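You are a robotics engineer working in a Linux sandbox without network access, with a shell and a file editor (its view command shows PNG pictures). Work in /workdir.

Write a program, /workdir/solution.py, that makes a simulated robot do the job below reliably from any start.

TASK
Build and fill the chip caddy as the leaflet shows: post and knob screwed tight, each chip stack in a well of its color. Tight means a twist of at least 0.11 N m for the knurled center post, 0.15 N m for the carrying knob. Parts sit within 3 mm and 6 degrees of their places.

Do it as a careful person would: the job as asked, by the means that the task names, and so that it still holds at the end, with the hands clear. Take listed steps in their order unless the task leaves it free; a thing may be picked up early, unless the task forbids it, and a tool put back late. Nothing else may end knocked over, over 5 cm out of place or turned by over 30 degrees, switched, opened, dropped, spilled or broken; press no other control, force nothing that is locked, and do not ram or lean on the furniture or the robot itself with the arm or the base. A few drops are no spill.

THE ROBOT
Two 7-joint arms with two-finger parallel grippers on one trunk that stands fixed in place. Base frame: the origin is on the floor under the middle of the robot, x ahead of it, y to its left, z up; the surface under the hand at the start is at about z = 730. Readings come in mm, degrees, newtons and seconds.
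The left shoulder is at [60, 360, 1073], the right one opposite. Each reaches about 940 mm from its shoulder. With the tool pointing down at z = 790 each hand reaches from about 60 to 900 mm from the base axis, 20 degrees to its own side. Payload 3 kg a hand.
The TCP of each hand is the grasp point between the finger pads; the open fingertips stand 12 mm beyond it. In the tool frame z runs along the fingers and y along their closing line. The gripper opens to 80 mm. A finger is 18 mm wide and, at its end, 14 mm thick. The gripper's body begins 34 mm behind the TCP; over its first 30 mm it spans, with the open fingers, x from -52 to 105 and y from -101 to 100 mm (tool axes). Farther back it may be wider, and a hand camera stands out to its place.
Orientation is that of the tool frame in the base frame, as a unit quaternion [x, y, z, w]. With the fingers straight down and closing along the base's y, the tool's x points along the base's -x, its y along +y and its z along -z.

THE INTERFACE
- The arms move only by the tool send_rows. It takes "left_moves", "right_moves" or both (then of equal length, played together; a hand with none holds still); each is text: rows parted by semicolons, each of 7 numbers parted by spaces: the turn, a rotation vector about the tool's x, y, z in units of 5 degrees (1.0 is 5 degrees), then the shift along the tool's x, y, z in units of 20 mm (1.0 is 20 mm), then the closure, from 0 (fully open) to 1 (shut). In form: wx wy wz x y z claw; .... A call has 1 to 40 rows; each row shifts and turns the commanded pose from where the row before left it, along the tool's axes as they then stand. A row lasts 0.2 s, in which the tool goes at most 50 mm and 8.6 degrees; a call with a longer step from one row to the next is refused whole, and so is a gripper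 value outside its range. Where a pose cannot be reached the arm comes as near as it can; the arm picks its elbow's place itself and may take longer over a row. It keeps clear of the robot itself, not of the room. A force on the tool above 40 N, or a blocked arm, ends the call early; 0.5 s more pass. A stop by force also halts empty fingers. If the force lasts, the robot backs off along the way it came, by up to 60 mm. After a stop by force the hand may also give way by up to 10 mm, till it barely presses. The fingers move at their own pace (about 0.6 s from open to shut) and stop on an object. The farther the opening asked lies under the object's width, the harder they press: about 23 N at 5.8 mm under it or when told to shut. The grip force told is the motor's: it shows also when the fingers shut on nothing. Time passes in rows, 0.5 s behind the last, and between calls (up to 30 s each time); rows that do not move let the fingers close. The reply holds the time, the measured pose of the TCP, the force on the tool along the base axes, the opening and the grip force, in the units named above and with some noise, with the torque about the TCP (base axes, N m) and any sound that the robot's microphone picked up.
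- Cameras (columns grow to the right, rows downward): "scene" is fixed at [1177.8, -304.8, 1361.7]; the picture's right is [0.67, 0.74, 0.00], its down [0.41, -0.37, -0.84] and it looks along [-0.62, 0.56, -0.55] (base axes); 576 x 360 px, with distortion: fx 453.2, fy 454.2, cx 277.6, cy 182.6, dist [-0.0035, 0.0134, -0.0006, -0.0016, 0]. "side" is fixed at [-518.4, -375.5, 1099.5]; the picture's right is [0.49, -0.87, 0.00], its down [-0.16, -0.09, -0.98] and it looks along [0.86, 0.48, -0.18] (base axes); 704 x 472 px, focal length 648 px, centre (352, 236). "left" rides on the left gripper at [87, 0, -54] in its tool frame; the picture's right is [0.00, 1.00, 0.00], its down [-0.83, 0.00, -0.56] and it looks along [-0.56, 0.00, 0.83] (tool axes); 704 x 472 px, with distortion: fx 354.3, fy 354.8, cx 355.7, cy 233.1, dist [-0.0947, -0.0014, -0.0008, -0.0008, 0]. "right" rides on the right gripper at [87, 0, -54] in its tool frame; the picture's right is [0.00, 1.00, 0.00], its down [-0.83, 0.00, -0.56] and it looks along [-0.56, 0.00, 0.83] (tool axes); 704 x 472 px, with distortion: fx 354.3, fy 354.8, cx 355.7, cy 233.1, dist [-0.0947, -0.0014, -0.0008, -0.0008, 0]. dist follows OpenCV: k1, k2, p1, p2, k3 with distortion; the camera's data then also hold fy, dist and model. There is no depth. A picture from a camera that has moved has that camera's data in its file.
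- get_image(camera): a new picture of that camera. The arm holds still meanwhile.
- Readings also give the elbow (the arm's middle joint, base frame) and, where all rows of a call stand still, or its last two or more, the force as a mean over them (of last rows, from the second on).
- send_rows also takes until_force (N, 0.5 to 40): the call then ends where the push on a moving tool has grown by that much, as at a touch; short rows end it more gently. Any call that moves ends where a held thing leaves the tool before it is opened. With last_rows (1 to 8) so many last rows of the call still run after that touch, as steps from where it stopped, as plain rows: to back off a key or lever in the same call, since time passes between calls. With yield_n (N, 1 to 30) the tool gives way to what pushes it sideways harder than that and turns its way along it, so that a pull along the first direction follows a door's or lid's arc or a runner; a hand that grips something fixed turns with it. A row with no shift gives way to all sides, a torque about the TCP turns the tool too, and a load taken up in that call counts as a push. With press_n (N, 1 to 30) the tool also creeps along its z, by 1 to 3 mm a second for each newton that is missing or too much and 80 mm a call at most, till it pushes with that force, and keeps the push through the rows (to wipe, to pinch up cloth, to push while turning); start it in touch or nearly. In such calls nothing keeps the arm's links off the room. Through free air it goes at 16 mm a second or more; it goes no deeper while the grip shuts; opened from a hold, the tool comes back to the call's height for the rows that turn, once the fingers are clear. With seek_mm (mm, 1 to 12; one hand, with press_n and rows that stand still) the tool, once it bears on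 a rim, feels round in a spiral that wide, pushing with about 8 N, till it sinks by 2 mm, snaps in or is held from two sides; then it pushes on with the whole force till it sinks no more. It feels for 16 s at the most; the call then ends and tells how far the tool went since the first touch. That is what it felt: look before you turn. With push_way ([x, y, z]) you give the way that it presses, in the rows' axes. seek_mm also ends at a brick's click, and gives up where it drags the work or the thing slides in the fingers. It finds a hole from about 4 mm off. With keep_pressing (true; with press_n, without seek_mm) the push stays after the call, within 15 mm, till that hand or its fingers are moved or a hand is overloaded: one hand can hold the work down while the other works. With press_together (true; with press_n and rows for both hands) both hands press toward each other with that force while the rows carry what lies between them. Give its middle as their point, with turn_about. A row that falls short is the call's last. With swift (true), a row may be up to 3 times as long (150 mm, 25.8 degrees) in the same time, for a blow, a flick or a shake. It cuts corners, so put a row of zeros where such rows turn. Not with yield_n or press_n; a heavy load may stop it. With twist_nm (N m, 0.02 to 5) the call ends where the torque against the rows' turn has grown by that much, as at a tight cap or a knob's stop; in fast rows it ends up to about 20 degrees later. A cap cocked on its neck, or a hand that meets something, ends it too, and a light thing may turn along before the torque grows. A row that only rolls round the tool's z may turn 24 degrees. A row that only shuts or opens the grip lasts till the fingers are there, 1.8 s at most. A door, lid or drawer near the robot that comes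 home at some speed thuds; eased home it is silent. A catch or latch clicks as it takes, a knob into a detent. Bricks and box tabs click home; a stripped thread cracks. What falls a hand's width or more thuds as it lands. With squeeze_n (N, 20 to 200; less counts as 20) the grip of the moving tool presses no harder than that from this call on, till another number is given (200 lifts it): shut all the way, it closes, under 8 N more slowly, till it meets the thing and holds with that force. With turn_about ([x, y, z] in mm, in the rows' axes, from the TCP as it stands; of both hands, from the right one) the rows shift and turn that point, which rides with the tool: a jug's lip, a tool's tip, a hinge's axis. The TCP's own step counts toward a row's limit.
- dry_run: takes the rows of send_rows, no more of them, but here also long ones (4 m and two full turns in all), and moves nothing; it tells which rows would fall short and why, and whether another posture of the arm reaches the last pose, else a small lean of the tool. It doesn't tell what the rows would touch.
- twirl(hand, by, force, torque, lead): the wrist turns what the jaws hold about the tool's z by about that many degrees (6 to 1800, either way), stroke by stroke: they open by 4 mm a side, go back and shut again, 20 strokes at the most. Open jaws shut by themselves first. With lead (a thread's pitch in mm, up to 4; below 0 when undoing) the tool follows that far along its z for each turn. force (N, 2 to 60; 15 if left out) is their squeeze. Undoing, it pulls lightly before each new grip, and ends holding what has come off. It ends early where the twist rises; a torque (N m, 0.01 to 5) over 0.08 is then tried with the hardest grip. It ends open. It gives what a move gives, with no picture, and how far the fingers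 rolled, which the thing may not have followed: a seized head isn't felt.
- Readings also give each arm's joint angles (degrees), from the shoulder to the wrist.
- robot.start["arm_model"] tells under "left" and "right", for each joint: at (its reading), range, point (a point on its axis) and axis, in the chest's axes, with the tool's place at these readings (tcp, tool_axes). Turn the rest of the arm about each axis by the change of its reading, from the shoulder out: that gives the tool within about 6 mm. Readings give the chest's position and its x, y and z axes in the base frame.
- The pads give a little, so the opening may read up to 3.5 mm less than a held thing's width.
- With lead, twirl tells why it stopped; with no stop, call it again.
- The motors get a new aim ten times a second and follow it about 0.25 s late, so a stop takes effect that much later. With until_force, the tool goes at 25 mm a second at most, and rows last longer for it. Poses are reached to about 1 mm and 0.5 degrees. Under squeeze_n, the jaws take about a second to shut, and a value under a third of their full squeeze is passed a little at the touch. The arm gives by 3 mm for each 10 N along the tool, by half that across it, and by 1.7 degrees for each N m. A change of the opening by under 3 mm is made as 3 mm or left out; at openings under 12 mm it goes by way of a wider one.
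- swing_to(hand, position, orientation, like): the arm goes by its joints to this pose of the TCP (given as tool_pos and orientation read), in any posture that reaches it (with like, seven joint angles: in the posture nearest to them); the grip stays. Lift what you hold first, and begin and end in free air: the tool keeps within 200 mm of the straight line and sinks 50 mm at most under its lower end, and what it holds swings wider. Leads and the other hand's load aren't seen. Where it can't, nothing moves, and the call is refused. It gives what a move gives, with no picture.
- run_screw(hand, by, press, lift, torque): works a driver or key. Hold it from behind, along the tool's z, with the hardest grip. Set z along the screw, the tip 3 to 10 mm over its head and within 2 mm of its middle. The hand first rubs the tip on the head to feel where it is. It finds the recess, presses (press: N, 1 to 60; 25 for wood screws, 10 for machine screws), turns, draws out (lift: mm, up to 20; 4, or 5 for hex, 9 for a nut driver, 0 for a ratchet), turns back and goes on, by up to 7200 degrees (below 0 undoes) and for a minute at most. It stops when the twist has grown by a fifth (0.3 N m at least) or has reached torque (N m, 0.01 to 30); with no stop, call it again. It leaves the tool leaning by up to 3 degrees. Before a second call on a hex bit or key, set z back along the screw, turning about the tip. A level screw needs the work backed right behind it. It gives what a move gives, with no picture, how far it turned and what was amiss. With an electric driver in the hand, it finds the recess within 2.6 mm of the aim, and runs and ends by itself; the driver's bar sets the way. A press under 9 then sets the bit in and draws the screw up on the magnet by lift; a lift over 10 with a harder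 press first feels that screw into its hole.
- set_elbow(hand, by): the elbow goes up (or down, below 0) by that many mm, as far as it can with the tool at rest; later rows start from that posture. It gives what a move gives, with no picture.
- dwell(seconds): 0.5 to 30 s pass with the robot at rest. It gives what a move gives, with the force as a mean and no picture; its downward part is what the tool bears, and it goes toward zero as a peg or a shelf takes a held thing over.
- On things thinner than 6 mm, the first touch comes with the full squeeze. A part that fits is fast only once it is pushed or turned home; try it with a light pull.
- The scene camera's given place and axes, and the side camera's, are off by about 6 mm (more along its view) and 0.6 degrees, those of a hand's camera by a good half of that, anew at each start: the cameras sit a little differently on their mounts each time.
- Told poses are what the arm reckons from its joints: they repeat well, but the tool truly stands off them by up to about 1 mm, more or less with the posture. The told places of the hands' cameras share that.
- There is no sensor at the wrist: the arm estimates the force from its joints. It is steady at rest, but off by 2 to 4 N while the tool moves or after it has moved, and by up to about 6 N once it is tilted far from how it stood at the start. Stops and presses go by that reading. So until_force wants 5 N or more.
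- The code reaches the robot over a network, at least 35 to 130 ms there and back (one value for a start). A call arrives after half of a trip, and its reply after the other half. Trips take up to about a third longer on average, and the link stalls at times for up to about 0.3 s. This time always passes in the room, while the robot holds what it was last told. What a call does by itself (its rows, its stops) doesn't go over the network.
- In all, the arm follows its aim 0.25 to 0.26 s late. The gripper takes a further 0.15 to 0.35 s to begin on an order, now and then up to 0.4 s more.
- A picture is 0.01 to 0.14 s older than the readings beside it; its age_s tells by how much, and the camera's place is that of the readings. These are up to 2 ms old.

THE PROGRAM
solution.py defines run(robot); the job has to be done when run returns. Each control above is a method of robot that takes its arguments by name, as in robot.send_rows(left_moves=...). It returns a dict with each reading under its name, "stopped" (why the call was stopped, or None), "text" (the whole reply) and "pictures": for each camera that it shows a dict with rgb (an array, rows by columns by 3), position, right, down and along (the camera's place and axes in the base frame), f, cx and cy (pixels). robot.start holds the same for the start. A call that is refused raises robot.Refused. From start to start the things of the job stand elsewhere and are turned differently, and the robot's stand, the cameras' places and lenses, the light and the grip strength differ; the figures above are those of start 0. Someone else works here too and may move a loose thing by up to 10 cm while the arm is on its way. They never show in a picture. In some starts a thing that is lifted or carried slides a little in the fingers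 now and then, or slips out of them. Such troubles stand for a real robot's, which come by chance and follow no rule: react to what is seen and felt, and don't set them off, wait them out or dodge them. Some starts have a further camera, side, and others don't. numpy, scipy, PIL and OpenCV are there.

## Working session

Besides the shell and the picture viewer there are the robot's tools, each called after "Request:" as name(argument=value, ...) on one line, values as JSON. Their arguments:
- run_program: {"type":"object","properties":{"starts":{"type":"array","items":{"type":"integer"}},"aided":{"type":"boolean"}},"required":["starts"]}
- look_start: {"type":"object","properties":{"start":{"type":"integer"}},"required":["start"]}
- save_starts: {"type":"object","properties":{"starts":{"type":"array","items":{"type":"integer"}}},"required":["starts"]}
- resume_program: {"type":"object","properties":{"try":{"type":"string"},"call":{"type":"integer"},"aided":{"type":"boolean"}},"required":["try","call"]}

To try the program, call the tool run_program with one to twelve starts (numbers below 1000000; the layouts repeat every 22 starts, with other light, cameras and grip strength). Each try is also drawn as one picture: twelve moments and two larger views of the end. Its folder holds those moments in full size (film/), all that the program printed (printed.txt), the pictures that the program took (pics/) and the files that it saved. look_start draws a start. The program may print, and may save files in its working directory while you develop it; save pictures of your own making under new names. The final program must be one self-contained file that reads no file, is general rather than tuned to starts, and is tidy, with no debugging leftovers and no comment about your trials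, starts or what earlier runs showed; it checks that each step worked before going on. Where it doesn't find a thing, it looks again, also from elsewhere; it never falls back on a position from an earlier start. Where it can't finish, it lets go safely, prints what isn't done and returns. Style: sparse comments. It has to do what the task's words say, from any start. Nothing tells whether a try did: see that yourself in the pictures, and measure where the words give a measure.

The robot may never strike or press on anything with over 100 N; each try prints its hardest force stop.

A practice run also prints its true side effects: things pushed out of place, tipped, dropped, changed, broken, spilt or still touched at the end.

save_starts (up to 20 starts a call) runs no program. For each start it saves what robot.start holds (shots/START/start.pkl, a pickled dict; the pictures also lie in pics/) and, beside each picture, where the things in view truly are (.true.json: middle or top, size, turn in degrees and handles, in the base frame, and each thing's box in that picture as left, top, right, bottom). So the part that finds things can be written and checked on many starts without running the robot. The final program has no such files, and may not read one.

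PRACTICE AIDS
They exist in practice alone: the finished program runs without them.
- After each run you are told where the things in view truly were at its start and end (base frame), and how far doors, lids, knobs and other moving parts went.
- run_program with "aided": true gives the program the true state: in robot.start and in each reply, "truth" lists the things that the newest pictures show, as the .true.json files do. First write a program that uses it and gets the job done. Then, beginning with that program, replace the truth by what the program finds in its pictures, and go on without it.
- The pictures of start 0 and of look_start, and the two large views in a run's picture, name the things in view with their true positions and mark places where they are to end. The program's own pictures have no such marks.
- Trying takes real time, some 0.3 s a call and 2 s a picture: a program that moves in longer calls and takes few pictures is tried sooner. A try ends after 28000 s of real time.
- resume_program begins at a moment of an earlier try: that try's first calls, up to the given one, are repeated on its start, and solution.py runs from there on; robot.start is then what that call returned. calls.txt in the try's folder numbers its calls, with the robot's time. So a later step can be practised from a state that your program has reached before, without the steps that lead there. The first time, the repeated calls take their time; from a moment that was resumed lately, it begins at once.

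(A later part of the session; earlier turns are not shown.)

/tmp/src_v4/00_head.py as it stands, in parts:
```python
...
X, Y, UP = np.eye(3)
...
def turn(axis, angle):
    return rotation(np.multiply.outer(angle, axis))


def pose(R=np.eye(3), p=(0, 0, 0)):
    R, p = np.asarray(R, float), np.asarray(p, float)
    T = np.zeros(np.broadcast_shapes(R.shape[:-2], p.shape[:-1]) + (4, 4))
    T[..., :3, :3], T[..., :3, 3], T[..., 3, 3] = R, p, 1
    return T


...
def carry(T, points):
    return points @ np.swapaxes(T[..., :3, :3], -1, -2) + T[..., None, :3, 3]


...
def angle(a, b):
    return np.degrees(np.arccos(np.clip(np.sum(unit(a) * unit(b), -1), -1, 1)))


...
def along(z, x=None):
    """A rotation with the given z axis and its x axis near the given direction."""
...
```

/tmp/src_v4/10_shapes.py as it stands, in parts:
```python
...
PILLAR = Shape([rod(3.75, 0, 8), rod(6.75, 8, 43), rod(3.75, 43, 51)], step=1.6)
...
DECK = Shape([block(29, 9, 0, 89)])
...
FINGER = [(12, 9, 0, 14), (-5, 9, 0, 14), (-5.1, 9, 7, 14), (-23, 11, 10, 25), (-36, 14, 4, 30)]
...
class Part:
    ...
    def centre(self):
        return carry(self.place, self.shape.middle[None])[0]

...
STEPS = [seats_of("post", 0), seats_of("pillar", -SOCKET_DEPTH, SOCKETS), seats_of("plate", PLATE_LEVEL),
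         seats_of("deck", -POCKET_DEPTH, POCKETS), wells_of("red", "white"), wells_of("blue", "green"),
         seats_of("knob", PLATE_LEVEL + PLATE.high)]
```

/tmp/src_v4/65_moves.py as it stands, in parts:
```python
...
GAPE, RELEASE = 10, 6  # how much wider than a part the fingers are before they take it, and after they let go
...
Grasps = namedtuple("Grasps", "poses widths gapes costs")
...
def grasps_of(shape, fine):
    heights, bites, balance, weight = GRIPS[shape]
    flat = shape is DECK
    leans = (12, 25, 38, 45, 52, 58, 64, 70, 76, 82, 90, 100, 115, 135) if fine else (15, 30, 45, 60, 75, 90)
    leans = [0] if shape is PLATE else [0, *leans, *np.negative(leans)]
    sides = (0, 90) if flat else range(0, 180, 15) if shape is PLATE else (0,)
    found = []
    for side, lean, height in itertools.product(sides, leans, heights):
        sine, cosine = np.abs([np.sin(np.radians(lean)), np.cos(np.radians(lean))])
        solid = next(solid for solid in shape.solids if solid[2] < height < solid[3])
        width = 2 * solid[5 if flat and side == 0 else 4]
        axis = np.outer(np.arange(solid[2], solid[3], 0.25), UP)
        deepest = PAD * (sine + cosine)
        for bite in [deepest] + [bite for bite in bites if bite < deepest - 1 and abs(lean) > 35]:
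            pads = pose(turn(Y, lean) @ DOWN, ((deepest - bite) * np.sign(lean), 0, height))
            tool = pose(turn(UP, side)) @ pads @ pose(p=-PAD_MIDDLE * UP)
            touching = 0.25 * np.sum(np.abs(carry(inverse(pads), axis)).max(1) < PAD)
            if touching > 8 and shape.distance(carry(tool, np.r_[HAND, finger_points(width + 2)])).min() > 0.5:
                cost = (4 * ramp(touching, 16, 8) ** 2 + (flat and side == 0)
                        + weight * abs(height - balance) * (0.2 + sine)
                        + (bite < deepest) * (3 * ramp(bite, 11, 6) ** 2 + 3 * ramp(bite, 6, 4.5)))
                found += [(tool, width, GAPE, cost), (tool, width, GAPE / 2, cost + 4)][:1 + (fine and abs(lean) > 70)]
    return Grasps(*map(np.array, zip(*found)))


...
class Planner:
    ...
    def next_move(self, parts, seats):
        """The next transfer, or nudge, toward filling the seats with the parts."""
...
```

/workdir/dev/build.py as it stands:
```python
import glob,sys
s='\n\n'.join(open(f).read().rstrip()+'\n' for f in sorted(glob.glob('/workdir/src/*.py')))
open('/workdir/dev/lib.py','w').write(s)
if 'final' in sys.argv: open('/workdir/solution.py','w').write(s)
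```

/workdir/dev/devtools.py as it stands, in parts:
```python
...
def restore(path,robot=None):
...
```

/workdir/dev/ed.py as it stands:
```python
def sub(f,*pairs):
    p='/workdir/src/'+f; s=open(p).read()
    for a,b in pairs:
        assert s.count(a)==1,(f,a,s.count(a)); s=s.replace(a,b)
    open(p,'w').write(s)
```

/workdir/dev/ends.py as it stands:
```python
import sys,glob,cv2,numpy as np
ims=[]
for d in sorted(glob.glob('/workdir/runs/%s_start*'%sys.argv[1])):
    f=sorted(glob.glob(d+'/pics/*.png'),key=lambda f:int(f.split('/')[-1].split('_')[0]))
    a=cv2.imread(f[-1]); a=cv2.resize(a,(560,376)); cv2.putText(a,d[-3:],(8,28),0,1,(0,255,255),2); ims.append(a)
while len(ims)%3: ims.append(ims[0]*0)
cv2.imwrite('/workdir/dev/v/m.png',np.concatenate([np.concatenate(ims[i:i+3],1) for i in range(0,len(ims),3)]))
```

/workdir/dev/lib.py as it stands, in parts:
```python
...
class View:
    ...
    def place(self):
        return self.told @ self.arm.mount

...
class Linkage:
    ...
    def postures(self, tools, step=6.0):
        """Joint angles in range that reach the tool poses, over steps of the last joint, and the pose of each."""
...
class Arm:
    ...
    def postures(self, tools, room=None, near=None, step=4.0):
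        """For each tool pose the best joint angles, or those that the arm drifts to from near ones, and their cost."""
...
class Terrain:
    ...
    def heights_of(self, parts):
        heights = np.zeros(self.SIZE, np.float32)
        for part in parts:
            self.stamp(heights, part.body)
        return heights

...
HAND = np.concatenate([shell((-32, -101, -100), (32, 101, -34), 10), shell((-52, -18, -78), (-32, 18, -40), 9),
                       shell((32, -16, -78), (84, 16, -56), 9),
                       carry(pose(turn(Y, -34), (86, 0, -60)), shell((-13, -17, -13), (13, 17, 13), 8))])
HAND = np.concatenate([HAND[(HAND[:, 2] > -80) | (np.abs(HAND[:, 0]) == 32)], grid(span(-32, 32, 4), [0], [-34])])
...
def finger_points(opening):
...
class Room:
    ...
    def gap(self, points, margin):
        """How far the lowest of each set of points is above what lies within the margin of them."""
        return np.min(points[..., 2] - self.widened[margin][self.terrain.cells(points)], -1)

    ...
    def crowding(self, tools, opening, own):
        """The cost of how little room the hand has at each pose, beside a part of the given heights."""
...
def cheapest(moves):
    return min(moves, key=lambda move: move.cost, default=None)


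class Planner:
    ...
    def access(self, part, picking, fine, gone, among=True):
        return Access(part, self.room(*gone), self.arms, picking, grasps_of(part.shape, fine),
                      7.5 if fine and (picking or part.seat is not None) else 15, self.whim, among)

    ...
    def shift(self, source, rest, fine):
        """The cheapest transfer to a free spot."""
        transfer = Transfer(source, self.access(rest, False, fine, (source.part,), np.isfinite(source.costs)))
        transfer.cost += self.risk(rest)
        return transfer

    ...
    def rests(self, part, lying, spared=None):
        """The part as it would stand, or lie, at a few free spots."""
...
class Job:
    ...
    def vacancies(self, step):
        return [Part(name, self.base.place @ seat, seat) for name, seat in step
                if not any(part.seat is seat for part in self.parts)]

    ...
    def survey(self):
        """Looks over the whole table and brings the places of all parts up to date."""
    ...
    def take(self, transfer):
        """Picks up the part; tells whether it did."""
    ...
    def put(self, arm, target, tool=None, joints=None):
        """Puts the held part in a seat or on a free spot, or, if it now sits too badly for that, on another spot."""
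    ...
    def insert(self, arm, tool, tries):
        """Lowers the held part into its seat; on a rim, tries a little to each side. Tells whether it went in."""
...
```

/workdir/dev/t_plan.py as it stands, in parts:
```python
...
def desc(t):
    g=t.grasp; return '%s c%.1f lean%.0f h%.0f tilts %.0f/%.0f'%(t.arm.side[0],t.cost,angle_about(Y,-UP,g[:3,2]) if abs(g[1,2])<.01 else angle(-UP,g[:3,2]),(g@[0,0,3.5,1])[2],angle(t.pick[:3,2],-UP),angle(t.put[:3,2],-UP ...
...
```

View /workdir/dev/v/m.png

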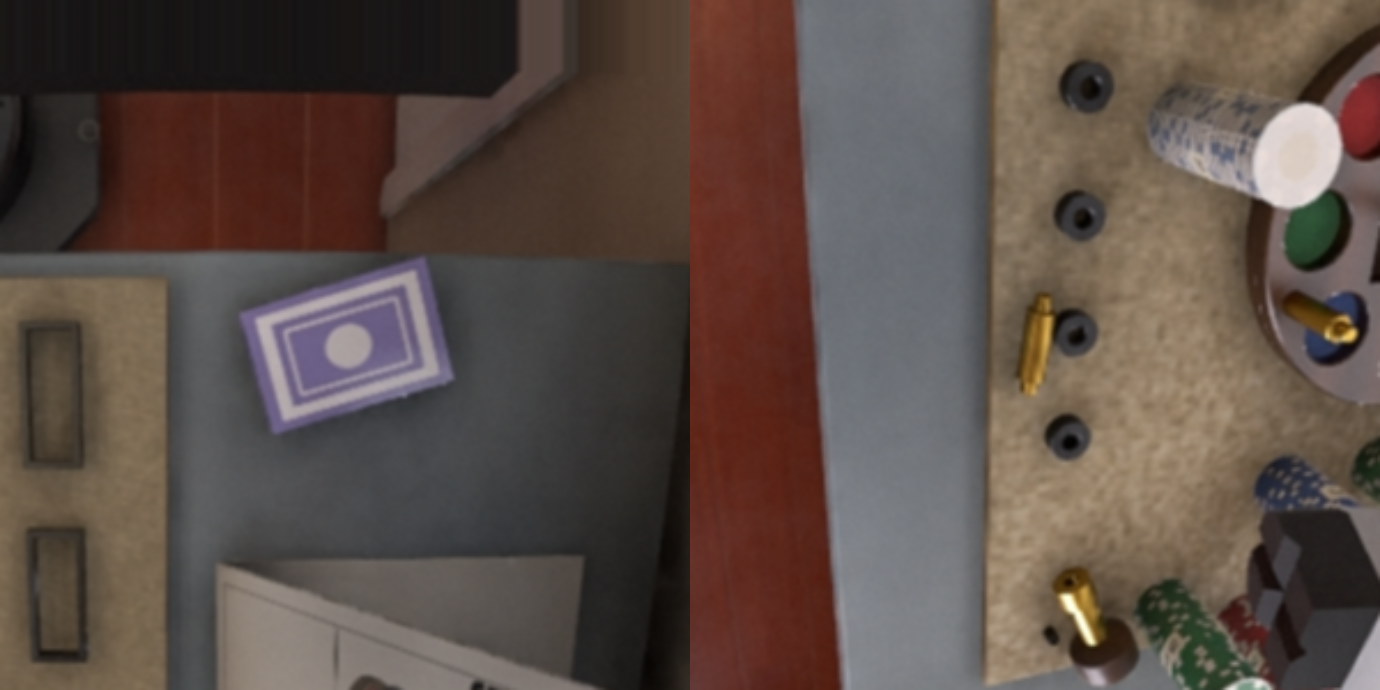

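```bash
cd /workdir/dev; python3 - <<'E'
from ed import sub
sub('65_moves.py',("""    return Grasps(*map(np.array, zip(*found)))
""","""    if shape is PILLAR and fine:
        # A pillar that lies against something can be taken by its two ends.
        found.append((pose(along(-X, -Y), shape.middle + (FINGER[0][0] - 4.5) * X), shape.high, GAPE, 4))
    return Grasps(*map(np.array, zip(*found)))
"""))
E
python3 build.py; sed -n '/^def along/,/^def /p' ../src/00_head.py ../src/10_shapes.py | head -12
cat > t_e.py <<'E'
from t_224 import *
import t_plan,time
job=D.restore('/tmp/e/s.pkl'); p=next(p for p in job.parts if p.seat is None and p.shape is DECK); P=job.planner; room=P.room(p)
g=grasps_of(DECK,True); frames=p.place@pose(turn(UP,np.array([0.,180]))); frames=np.concatenate([frames,frames@p.shape.reversal])
tools=(frames[None]@g.poses[:,None])[g.widths>40].reshape(-1,4,4); ok=(angle(tools[:,:3,2],-UP)<92)&(np.abs(angle(tools[:,:3,1],UP)-90)<24); tools=tools[ok]
own=job.terrain.heights_of([p]); c=room.crowding(tools,68.,own)
fg=room.gap(carry(tools,finger_points(68.)),2); hg=room.gap(carry(tools,HAND),6)
pl=job.left.postures(tools,room)[1]; pr=job.right.postures(tools,room)[1]; pl0=job.left.postures(tools)[1]; pr0=job.right.postures(tools)[1]
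print(len(tools),np.isfinite(c).sum(),np.isfinite(pl).sum(),np.isfinite(pr).sum(),'wall',job.terrain.wall)
for k in np.argsort(-np.minimum(hg-4,fg*3))[:25]: print(tools[k,:3,3],tools[k,:3,2],tools[k,:3,0],'fg %.1f hg %.1f c %.1f l %.1f r %.1f free %.1f %.1f'%(fg[k],hg[k],c[k],pl[k],pr[k],pl0[k],pr0[k]))
t=job.terrain; print(t.fixed[185:200:2,520:580:5].round()-730); print(t.fixed[125:170:5,520:580:5].round()-730)
E
cat > t_f.py <<'E'
from t_224 import *
import t_plan,time
print(grasps_of(PILLAR,True).poses[-1],grasps_of(PILLAR,True).widths[-1])
job=D.restore('/tmp/f/s.pkl'); step=STEPS[1]; n=0
while job.vacancies(step) and n<5:
    n+=1; seats=job.vacancies(step); parts=[p for p in job.parts if p.seat is None and any(p.name==s.name for s in seats)]
    P=job.planner; x=P.next_move(parts,seats)
    print(x.part.name,x.part.centre.round(),'t%.0f'%x.part.tilt,x.width,t_plan.desc(x),'->','seat' if x.target.seat is not None else '%s t%.0f'%(x.target.centre.round(),x.target.tilt),flush=True)
    x.part.place=x.target.place; x.part.seat=x.target.seat
E
(python3 t_e.py > /tmp/a.txt 2>&1 & python3 t_f.py > /tmp/b.txt 2>&1; wait); cat /tmp/a.txt /tmp/b.txt
```

```text
def along(z, x=None):
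    """A rotation with the given z axis and its x axis near the given direction."""
    z = unit(z)
    if x is None:
        x = np.where(np.abs(z[..., 2:]) > 0.8, X, UP)
    y = unit(np.cross(z, x))
    return np.stack([np.cross(y, z), y, np.broadcast_to(z, y.shape)], -1)


def between(A, B, share):
656 0 238 288 wall 506.0
[306.2 370.4 747. ] [-0.2  0.8 -0.6] [ 0.2 -0.6 -0.8] fg 1.0 hg -42.2 c inf l 1.8 r 3.6 free 1.8 3.6
[306.2 370.4 747. ] [-0.2  0.8 -0.6] [-0.2  0.6  0.8] fg 1.0 hg -42.2 c inf l 1.5 r 3.5 free 1.5 3.5
[306.1 370.6 747.4] [-0.2  0.7 -0.7] [ 0.2 -0.7 -0.7] fg 1.0 hg -44.8 c inf l 2.5 r 3.6 free 2.5 3.6
[306.1 370.6 747.4] [-0.2  0.7 -0.7] [-0.2  0.7  0.7] fg 1.0 hg -44.8 c inf l 2.2 r 3.4 free 2.2 3.4
[304.8 375.1 747. ] [-0.2  0.8 -0.6] [-0.2  0.6  0.8] fg 1.0 hg -45.8 c inf l 1.6 r 3.5 free 1.6 3.5
[304.8 375.1 747. ] [-0.2  0.8 -0.6] [ 0.2 -0.6 -0.8] fg 1.0 hg -45.8 c inf l 1.9 r 3.6 free 1.9 3.6
[306.2 370.3 742.6] [-0.2  0.8 -0.6] [ 0.2 -0.6 -0.8] fg -3.4 hg -46.6 c inf l 1.8 r 3.6 free 1.8 3.6
[306.2 370.3 742.6] [-0.2  0.8 -0.6] [-0.2  0.6  0.8] fg -3.4 hg -46.6 c inf l 1.4 r 3.5 free 1.4 3.5
[306.1 370.6 742.9] [-0.2  0.7 -0.7] [-0.2  0.7  0.7] fg -3.5 hg -49.3 c inf l 2.1 r 3.5 free 2.1 3.5
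[306.1 370.6 742.9] [-0.2  0.7 -0.7] [ 0.2 -0.7 -0.7] fg -3.5 hg -49.3 c inf l 2.5 r 3.6 free 2.5 3.6
[304.7 375.1 742.6] [-0.2  0.8 -0.6] [-0.2  0.6  0.8] fg -3.4 hg -50.2 c inf l 1.5 r 3.5 free 1.5 3.5
[304.7 375.1 742.6] [-0.2  0.8 -0.6] [ 0.2 -0.6 -0.8] fg -3.4 hg -50.2 c inf l 1.8 r 3.6 free 1.8 3.6
[306.3 369.9 741.9] [-0.3  0.9 -0.4] [-0.1  0.4  0.9] fg -7.0 hg -51.4 c inf l 0.5 r 3.1 free 0.5 3.1
[304.7 375.4 747.4] [-0.2  0.7 -0.7] [-0.2  0.7  0.7] fg 1.0 hg -58.2 c inf l 2.2 r 3.5 free 2.2 3.5
[304.7 375.4 747.4] [-0.2  0.7 -0.7] [ 0.2 -0.7 -0.7] fg 1.0 hg -58.2 c inf l 2.6 r 3.7 free 2.6 3.7
[304.9 374.7 741.9] [-0.3  0.9 -0.4] [-0.1  0.4  0.9] fg -13.6 hg -59.7 c inf l 0.6 r 3.1 free 0.6 3.1
[306.4 369.7 741.1] [-0.3  0.9 -0.2] [-0.1  0.2  1. ] fg -16.4 hg -60.4 c inf l inf r inf free 0.6 3.0
[306.  370.9 747.6] [-0.2  0.6 -0.8] [ 0.2 -0.8 -0.6] fg 1.1 hg -61.3 c inf l 3.1 r 3.4 free 3.1 3.4
[306.  370.9 747.6] [-0.2  0.6 -0.8] [-0.2  0.8  0.6] fg 1.1 hg -61.3 c inf l 2.8 r 3.4 free 2.8 3.4
[302.7 381.8 747. ] [-0.2  0.8 -0.6] [ 0.2 -0.6 -0.8] fg 1.0 hg -62.2 c inf l 2.0 r 3.6 free 2.0 3.6
[302.7 381.8 747. ] [-0.2  0.8 -0.6] [-0.2  0.6  0.8] fg 1.0 hg -62.2 c inf l 1.7 r 3.4 free 1.7 3.4
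[304.7 375.4 742.9] [-0.2  0.7 -0.7] [ 0.2 -0.7 -0.7] fg -3.5 hg -62.7 c inf l 2.6 r 3.6 free 2.6 3.6
[304.7 375.4 742.9] [-0.2  0.7 -0.7] [-0.2  0.7  0.7] fg -3.5 hg -62.7 c inf l 2.2 r 3.4 free 2.2 3.4
[306.  370.9 743.2] [-0.2  0.6 -0.8] [ 0.2 -0.8 -0.6] fg -3.3 hg -65.7 c inf l 3.0 r 3.4 free 3.0 3.4
[306.  370.9 743.2] [-0.2  0.6 -0.8] [-0.2  0.8  0.6] fg -3.3 hg -65.7 c inf l 2.7 r 3.4 free 2.7 3.4
[[  1.   1.   1.   1.   1.   1.   1.   1.   1.   1.   1.   1.]
 [  1.   1.   1.   1.   1.   1.   1.   1.   1.   1.   1.   1.]
 [  1.   1.   1.   1.  68.  85. 101. 118. 135. 151. 168. 185.]
 [  1.  18.  34.  51.  68.  85. 101. 119. 135. 151. 168. 185.]
 [  1.  21.  34.  51.  68.  85. 101. 122. 137. 151. 168. 185.]
 [  1.  24.  35.  51.  68.  86. 105. 125. 142. 153. 168. 184.]
 [  1.  21.  35.  51.  68.  86. 101. 125. 142. 153. 168. 184.]
 [  1.  17.  34.  51.  69.  86. 101. 122. 137. 153. 168. 184.]]
[[1. 1. 1. 1. 1. 1. 1. 1. 1. 1. 1. 1.]
 [1. 1. 1. 1. 1. 1. 1. 1. 1. 1. 1. 1.]
 [1. 1. 1. 1. 1. 1. 1. 1. 1. 1. 1. 1.]
 [1. 1. 1. 1. 1. 1. 1. 1. 1. 1. 1. 1.]
 [1. 1. 1. 1. 1. 1. 1. 1. 1. 1. 1. 1.]
 [1. 1. 1. 1. 1. 1. 1. 1. 1. 1. 1. 1.]
 [1. 1. 1. 1. 1. 1. 1. 1. 1. 1. 1. 1.]
 [1. 1. 1. 1. 1. 1. 1. 1. 1. 1. 1. 1.]
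 [1. 1. 1. 1. 1. 1. 1. 1. 1. 1. 1. 1.]]
[[ 0.   0.  -1.   7.5]
 [-1.   0.  -0.   0. ]
 [ 0.   1.  -0.  25.5]
 [ 0.   0.   0.   1. ]] 51.0
pillar [637. -15. 746.] t90 51.0 l c8.4 lean90 h26 tilts 15/15 -> [668.  24. 746.] t90
pillar [668.  24. 746.] t90 13.5 r c13.7 lean58 h25 tilts 32/58 -> [668.  24. 765.] t0
pillar [668.  24. 765.] t0 13.5 l c1.5 lean0 h34 tilts 0/0 -> seat
```

```bash
cd /workdir; python3 dev/build.py final; awk 'length>120' solution.py; md5sum solution.py; cp solution.py /tmp/final_v5.py; rm -rf /tmp/src_v5; cp -r src /tmp/src_v5; cat > solution.py <<'E'
import sys
sys.path.insert(0,'/workdir/dev')
from lib import *
def run(robot):
    job=Job(robot); job.survey()
    p=min((p for p in job.parts if p.shape is PILLAR and p.lying),key=lambda p:p.centre[0]); P=job.planner
    g=grasps_of(PILLAR,True); only=np.arange(len(g.widths))==len(g.widths)-1
    src=P.access(p,True,True,(p,),only); x=cheapest(P.shift(src,r,True) for r in P.rests(p,True))
    print(p.centre,x.cost,x.width,x.arm.side,x.target.centre)
    print(job.take(x),x.arm.opening,p.quality); job.put(x.arm,x.target,x.put,x.put_joints); print(p.centre,p.tilt,p.quality)
E
free -m
```

```text
ab8345ce5c2e7d871ffb7e7ac00701ce  solution.py
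               total        used        free      shared  buff/cache   available
Mem:            3984         356        3415          13         460        3627
Swap:              0           0           0
```

Request:
run_program(starts=[226])

```text
start 226: the program crashed; ended at 60 s after 50 calls; force stops 0; side effects: none; picture: runs/060_start226/film.png
truly, at the start (base frame, mm): caddy base middle [588.0, 205.0, 755.0], turned 0.0 degrees; brass pillar middle [598.0, -61.0, 737.0], turned 4.0 degrees; brass pillar middle [767.0, -43.0, 755.0], turned 175.0 degrees; brass pillar middle [657.0, -62.0, 737.0], turned 6.0 degrees; brass pillar middle [546.0, -25.0, 764.0], turned 121.0 degrees; guide plate middle [370.0, 77.0, 751.0], turned 0.0 degrees; white chip stack middle [817.0, 231.0, 780.0], turned 6.0 degrees; red chip stack middle [751.0, 293.0, 780.0], turned 47.0 degrees; green chip stack middle [824.0, 77.0, 780.0], turned 94.0 degrees; blue chip stack middle [751.0, 149.0, 780.0], turned 141.0 degrees; white chip stack middle [751.0, 77.0, 780.0], turned -172.0 degrees; red chip stack middle [851.0, 137.0, 780.0], turned -74.0 degrees; green chip stack middle [751.0, 221.0, 780.0], turned -78.0 degrees; blue chip stack middle [857.0, 316.0, 780.0], turned -95.0 degrees; purple card deck middle [329.0, 224.0, 783.0], turned 2.0 degrees; purple card deck middle [411.0, 270.0, 783.0], turned 0.0 degrees
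truly, at the end (base frame, mm): caddy base middle [588.0, 205.0, 755.0], turned 0.0 degrees; brass pillar middle [598.0, -61.0, 737.0], turned 4.0 degrees; brass pillar middle [767.0, -43.0, 755.0], turned 175.0 degrees; brass pillar middle [657.0, -62.0, 737.0], turned 6.0 degrees; brass pillar middle [546.0, -25.0, 764.0], turned 121.0 degrees; guide plate middle [370.0, 77.0, 751.0], turned 0.0 degrees; white chip stack middle [817.0, 231.0, 780.0], turned 6.0 degrees; red chip stack middle [751.0, 293.0, 780.0], turned 47.0 degrees; green chip stack middle [824.0, 77.0, 780.0], turned 94.0 degrees; blue chip stack middle [751.0, 149.0, 780.0], turned 141.0 degrees; white chip stack middle [751.0, 77.0, 780.0], turned -172.0 degrees; red chip stack middle [851.0, 137.0, 780.0], turned -74.0 degrees; green chip stack middle [751.0, 221.0, 780.0], turned -78.0 degrees; blue chip stack middle [857.0, 316.0, 780.0], turned -95.0 degrees; purple card deck middle [329.0, 224.0, 783.0], turned 2.0 degrees; purple card deck middle [411.0, 270.0, 783.0], turned 0.0 degrees
Traceback (most recent call last):
  File "solution.py", line 9, in run
    print(p.centre,x.cost,x.width,x.arm.side,x.target.centre)
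                          ^^^^^^^
AttributeError: 'Transfer' object has no attribute 'width'
```

```bash
cd /workdir; cp /tmp/final_v5.py solution.py; md5sum solution.py
```

```text
ab8345ce5c2e7d871ffb7e7ac00701ce  solution.py
```

Request:
run_program(starts=[227,228,229,230])

```text
start 227: the program ran to its end; ended at 1085 s after 655 calls; force stops 0; side effects: none; picture: runs/061_start227/film.png
truly, at the start (base frame, mm): caddy base middle [588.0, 205.0, 755.0], turned 0.0 degrees; brass pillar middle [560.0, -26.0, 764.0], turned -83.0 degrees; brass pillar middle [609.0, -9.0, 764.0], turned -46.0 degrees; brass pillar middle [522.0, -31.0, 764.0], turned -50.0 degrees; brass pillar middle [553.0, 11.0, 764.0], turned 142.0 degrees; guide plate middle [370.0, 77.0, 751.0], turned 0.0 degrees; white chip stack middle [824.0, 221.0, 780.0], turned 0.0 degrees; red chip stack middle [751.0, 293.0, 780.0], turned 47.0 degrees; green chip stack middle [824.0, 77.0, 780.0], turned 94.0 degrees; blue chip stack middle [751.0, 149.0, 780.0], turned 141.0 degrees; white chip stack middle [751.0, 77.0, 780.0], turned -172.0 degrees; red chip stack middle [824.0, 149.0, 780.0], turned -125.0 degrees; green chip stack middle [751.0, 221.0, 780.0], turned -78.0 degrees; blue chip stack middle [854.0, 292.0, 780.0], turned 22.0 degrees; purple card deck middle [361.0, 224.0, 783.0], turned 148.0 degrees; purple card deck middle [287.0, 312.0, 783.0], turned -174.0 degrees
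truly, at the end (base frame, mm): caddy base middle [590.0, 204.0, 755.0], turned 4.0 degrees; brass pillar middle [633.0, 119.0, 778.0], turned -22.0 degrees; brass pillar middle [675.0, 247.0, 778.0], turned -1.0 degrees; brass pillar middle [505.0, 162.0, 778.0], turned -64.0 degrees; brass pillar middle [547.0, 289.0, 778.0], turned -52.0 degrees; guide plate middle [590.0, 205.0, 808.0], turned 4.0 degrees; white chip stack middle [668.0, 211.0, 792.0], turned 75.0 degrees; red chip stack middle [641.0, 264.0, 792.0], turned 92.0 degrees; green chip stack middle [583.0, 282.0, 792.0], turned -10.0 degrees; blue chip stack middle [532.0, 255.0, 792.0], turned 81.0 degrees; white chip stack middle [512.0, 199.0, 792.0], turned -97.0 degrees; red chip stack middle [538.0, 146.0, 792.0], turned -140.0 degrees; green chip stack middle [596.0, 126.0, 792.0], turned -168.0 degrees; blue chip stack middle [650.0, 153.0, 792.0], turned 7.0 degrees; purple card deck middle [592.0, 175.0, 795.0], turned -175.0 degrees; purple card deck middle [588.0, 234.0, 795.0], turned -176.0 degrees
The post is tight at 0.17 N m.
The knob is tight at 0.32 N m.

start 228: the program ran to its end; ended at 1226 s after 693 calls; force stops 0; side effects: none; picture: runs/061_start228/film.png
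truly, at the start (base frame, mm): caddy base middle [594.0, 256.0, 755.0], turned 0.0 degrees; brass pillar middle [652.0, 28.0, 764.0], turned 15.0 degrees; brass pillar middle [560.0, 61.0, 764.0], turned 0.0 degrees; brass pillar middle [520.0, -10.0, 737.0], turned -1.0 degrees; brass pillar middle [676.0, 82.0, 764.0], turned -70.0 degrees; guide plate middle [376.0, 129.0, 751.0], turned 0.0 degrees; white chip stack middle [816.0, 277.0, 780.0], turned 10.0 degrees; red chip stack middle [758.0, 343.0, 780.0], turned 47.0 degrees; green chip stack middle [830.0, 116.0, 780.0], turned -143.0 degrees; blue chip stack middle [757.0, 199.0, 780.0], turned 141.0 degrees; white chip stack middle [757.0, 127.0, 780.0], turned -172.0 degrees; red chip stack middle [843.0, 184.0, 780.0], turned -141.0 degrees; green chip stack middle [757.0, 271.0, 780.0], turned -78.0 degrees; blue chip stack middle [831.0, 342.0, 780.0], turned -31.0 degrees; purple card deck middle [286.0, 347.0, 783.0], turned 28.0 degrees; purple card deck middle [417.0, 321.0, 783.0], turned 0.0 degrees
truly, at the end (base frame, mm): caddy base middle [596.0, 256.0, 755.0], turned 1.0 degrees; brass pillar middle [683.0, 294.0, 778.0], turned 90.0 degrees; brass pillar middle [557.0, 343.0, 778.0], turned 89.0 degrees; brass pillar middle [509.0, 217.0, 778.0], turned 22.0 degrees; brass pillar middle [634.0, 169.0, 778.0], turned -57.0 degrees; guide plate middle [595.0, 256.0, 808.0], turned 1.0 degrees; white chip stack middle [674.0, 257.0, 792.0], turned -126.0 degrees; red chip stack middle [649.0, 312.0, 792.0], turned 76.0 degrees; green chip stack middle [597.0, 177.0, 792.0], turned 127.0 degrees; blue chip stack middle [539.0, 310.0, 792.0], turned 5.0 degrees; white chip stack middle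 [518.0, 254.0, 792.0], turned 112.0 degrees; red chip stack middle [541.0, 199.0, 792.0], turned 85.0 degrees; green chip stack middle [594.0, 334.0, 792.0], turned 147.0 degrees; blue chip stack middle [652.0, 202.0, 792.0], turned -77.0 degrees; purple card deck middle [597.0, 226.0, 795.0], turned 1.0 degrees; purple card deck middle [595.0, 285.0, 795.0], turned -179.0 degrees
Setback: the post did not stay where it was put.
The post is tight at 0.17 N m.
The knob is tight at 0.26 N m.

start 229: the program ran to its end; ended at 1473 s after 823 calls; force stops 0; side effects: none; picture: runs/061_start229/film.png
truly, at the start (base frame, mm): caddy base middle [588.0, 255.0, 755.0], turned 0.0 degrees; brass pillar middle [615.0, -11.0, 737.0], turned 179.0 degrees; brass pillar middle [564.0, 90.0, 764.0], turned 93.0 degrees; brass pillar middle [721.0, 21.0, 764.0], turned -150.0 degrees; brass pillar middle [677.0, 85.0, 764.0], turned -19.0 degrees; guide plate middle [370.0, 127.0, 751.0], turned 0.0 degrees; white chip stack middle [824.0, 271.0, 780.0], turned 0.0 degrees; red chip stack middle [751.0, 343.0, 780.0], turned 47.0 degrees; green chip stack middle [824.0, 127.0, 780.0], turned 94.0 degrees; blue chip stack middle [751.0, 199.0, 780.0], turned 141.0 degrees; white chip stack middle [751.0, 127.0, 780.0], turned -172.0 degrees; red chip stack middle [824.0, 199.0, 780.0], turned -125.0 degrees; green chip stack middle [751.0, 271.0, 780.0], turned -78.0 degrees; blue chip stack middle [918.0, 365.0, 749.0], turned -92.0 degrees; purple card deck middle [313.0, 320.0, 783.0], turned 0.0 degrees; purple card deck middle [411.0, 320.0, 783.0], turned 0.0 degrees
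truly, at the end (base frame, mm): caddy base middle [588.0, 255.0, 755.0], turned -1.0 degrees; brass pillar middle [499.0, 220.0, 778.0], turned -22.0 degrees; brass pillar middle [622.0, 166.0, 778.0], turned 78.0 degrees; brass pillar middle [554.0, 343.0, 778.0], turned -120.0 degrees; brass pillar middle [676.0, 289.0, 778.0], turned -79.0 degrees; guide plate middle [588.0, 255.0, 808.0], turned -1.0 degrees; white chip stack middle [510.0, 257.0, 792.0], turned -120.0 degrees; red chip stack middle [532.0, 201.0, 792.0], turned 166.0 degrees; green chip stack middle [590.0, 332.0, 792.0], turned 79.0 degrees; blue chip stack middle [642.0, 199.0, 792.0], turned -37.0 degrees; white chip stack middle [665.0, 254.0, 792.0], turned -112.0 degrees; red chip stack middle [644.0, 309.0, 792.0], turned -50.0 degrees; green chip stack middle [586.0, 176.0, 792.0], turned -138.0 degrees; blue chip stack middle [534.0, 312.0, 792.0], turned -150.0 degrees; purple card deck middle [587.0, 227.0, 795.0], turned -2.0 degrees; purple card deck middle [588.0, 285.0, 795.0], turned -2.0 degrees
The post is tight at 0.34 N m.
Setback: the blue stack slipped out of the hand.
Setback: the blue stack slipped out of the hand.
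Setback: the blue stack slipped out of the hand.
The knob is tight at 0.43 N m.

start 230: the program ran to its end; ended at 1481 s after 811 calls; force stops 0; side effects: none; picture: runs/061_start230/film.png
truly, at the start (base frame, mm): caddy base middle [588.0, 205.0, 755.0], turned 0.0 degrees; brass pillar middle [713.0, 20.0, 764.0], turned 108.0 degrees; brass pillar middle [607.0, 33.0, 764.0], turned 104.0 degrees; brass pillar middle [638.0, -62.0, 737.0], turned -10.0 degrees; brass pillar middle [508.0, -44.0, 755.0], turned 21.0 degrees; guide plate middle [370.0, 77.0, 751.0], turned 0.0 degrees; white chip stack middle [824.0, 221.0, 780.0], turned 0.0 degrees; red chip stack middle [751.0, 293.0, 780.0], turned 47.0 degrees; green chip stack middle [824.0, 77.0, 780.0], turned 94.0 degrees; blue chip stack middle [751.0, 149.0, 780.0], turned 141.0 degrees; white chip stack middle [751.0, 77.0, 780.0], turned -172.0 degrees; red chip stack middle [849.0, 159.0, 780.0], turned -85.0 degrees; green chip stack middle [751.0, 221.0, 780.0], turned -78.0 degrees; blue chip stack middle [824.0, 293.0, 780.0], turned -31.0 degrees; purple card deck middle [362.0, 229.0, 783.0], turned 13.0 degrees; purple card deck middle [411.0, 270.0, 783.0], turned 0.0 degrees
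truly, at the end (base frame, mm): caddy base middle [591.0, 202.0, 755.0], turned 5.0 degrees; brass pillar middle [546.0, 286.0, 778.0], turned 168.0 degrees; brass pillar middle [635.0, 118.0, 778.0], turned -152.0 degrees; brass pillar middle [506.0, 158.0, 778.0], turned 165.0 degrees; brass pillar middle [675.0, 247.0, 778.0], turned -3.0 degrees; guide plate middle [590.0, 202.0, 808.0], turned -175.0 degrees; white chip stack middle [669.0, 209.0, 792.0], turned 30.0 degrees; red chip stack middle [541.0, 143.0, 792.0], turned -28.0 degrees; green chip stack middle [597.0, 124.0, 792.0], turned -177.0 degrees; blue chip stack middle [650.0, 152.0, 792.0], turned 156.0 degrees; white chip stack middle [512.0, 196.0, 792.0], turned -112.0 degrees; red chip stack middle [641.0, 262.0, 792.0], turned 5.0 degrees; green chip stack middle [583.0, 280.0, 792.0], turned -46.0 degrees; blue chip stack middle [530.0, 253.0, 792.0], turned -76.0 degrees; purple card deck middle [588.0, 231.0, 795.0], turned -175.0 degrees; purple card deck middle [594.0, 174.0, 795.0], turned 5.0 degrees
Setback: the knob slipped out of the hand.
The post is tight at 0.24 N m.
Setback: the pillar slipped out of the hand.
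The knob is tight at 0.23 N m.
```

```bash
cd /workdir; md5sum solution.py /tmp/final_v5.py runs/061_start227/solution.py; ls -d runs/06*; pgrep -fa "robot_link" | head; python3 dev/ends.py 061
```

```text
ab8345ce5c2e7d871ffb7e7ac00701ce  solution.py
ab8345ce5c2e7d871ffb7e7ac00701ce  /tmp/final_v5.py
ab8345ce5c2e7d871ffb7e7ac00701ce  runs/061_start227/solution.py
runs/060_start226
runs/061_start227
runs/061_start228
runs/061_start229
runs/061_start230
```

View /workdir/dev/v/m.png

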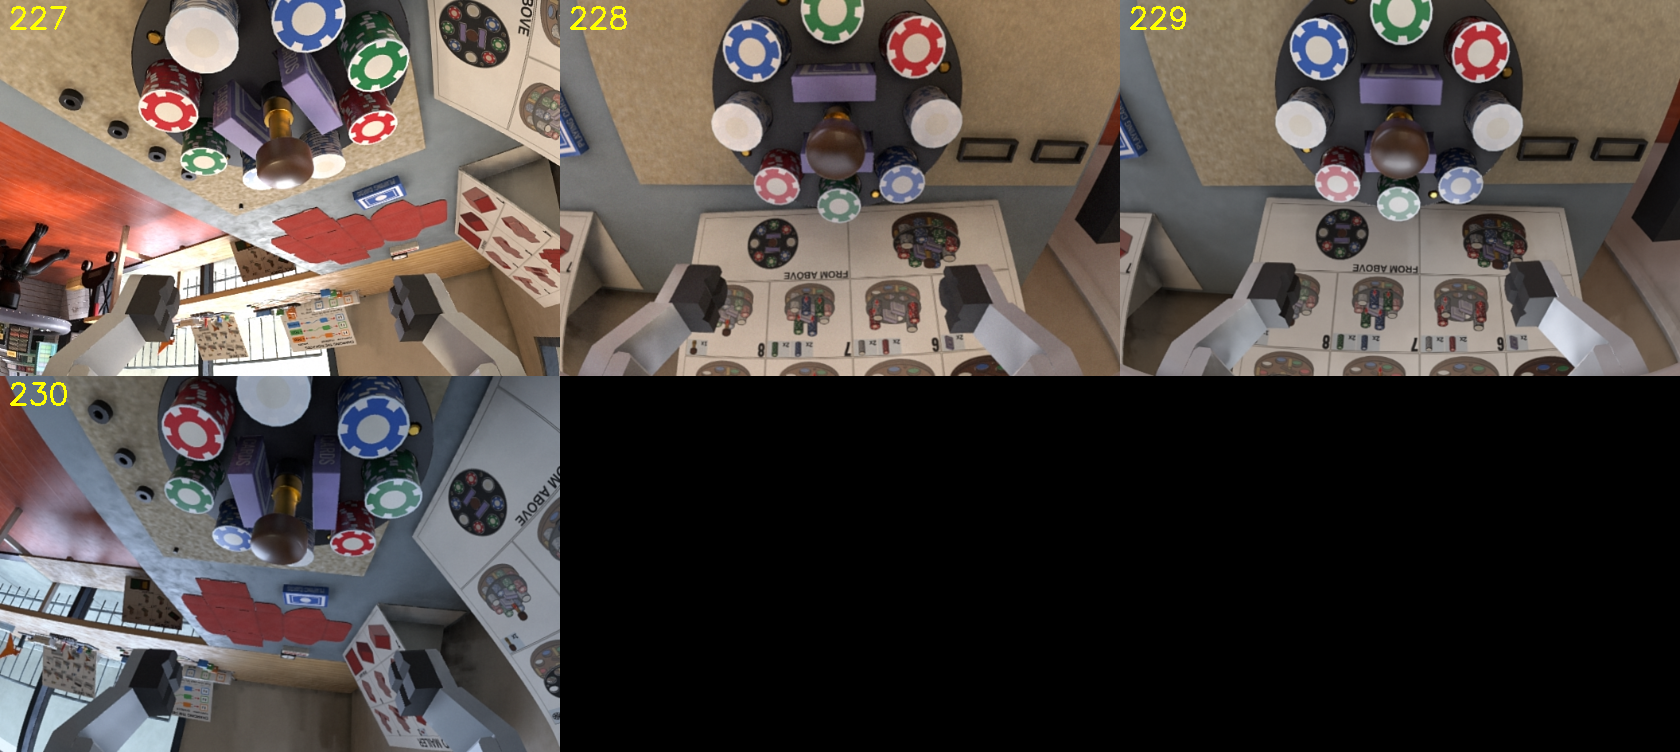

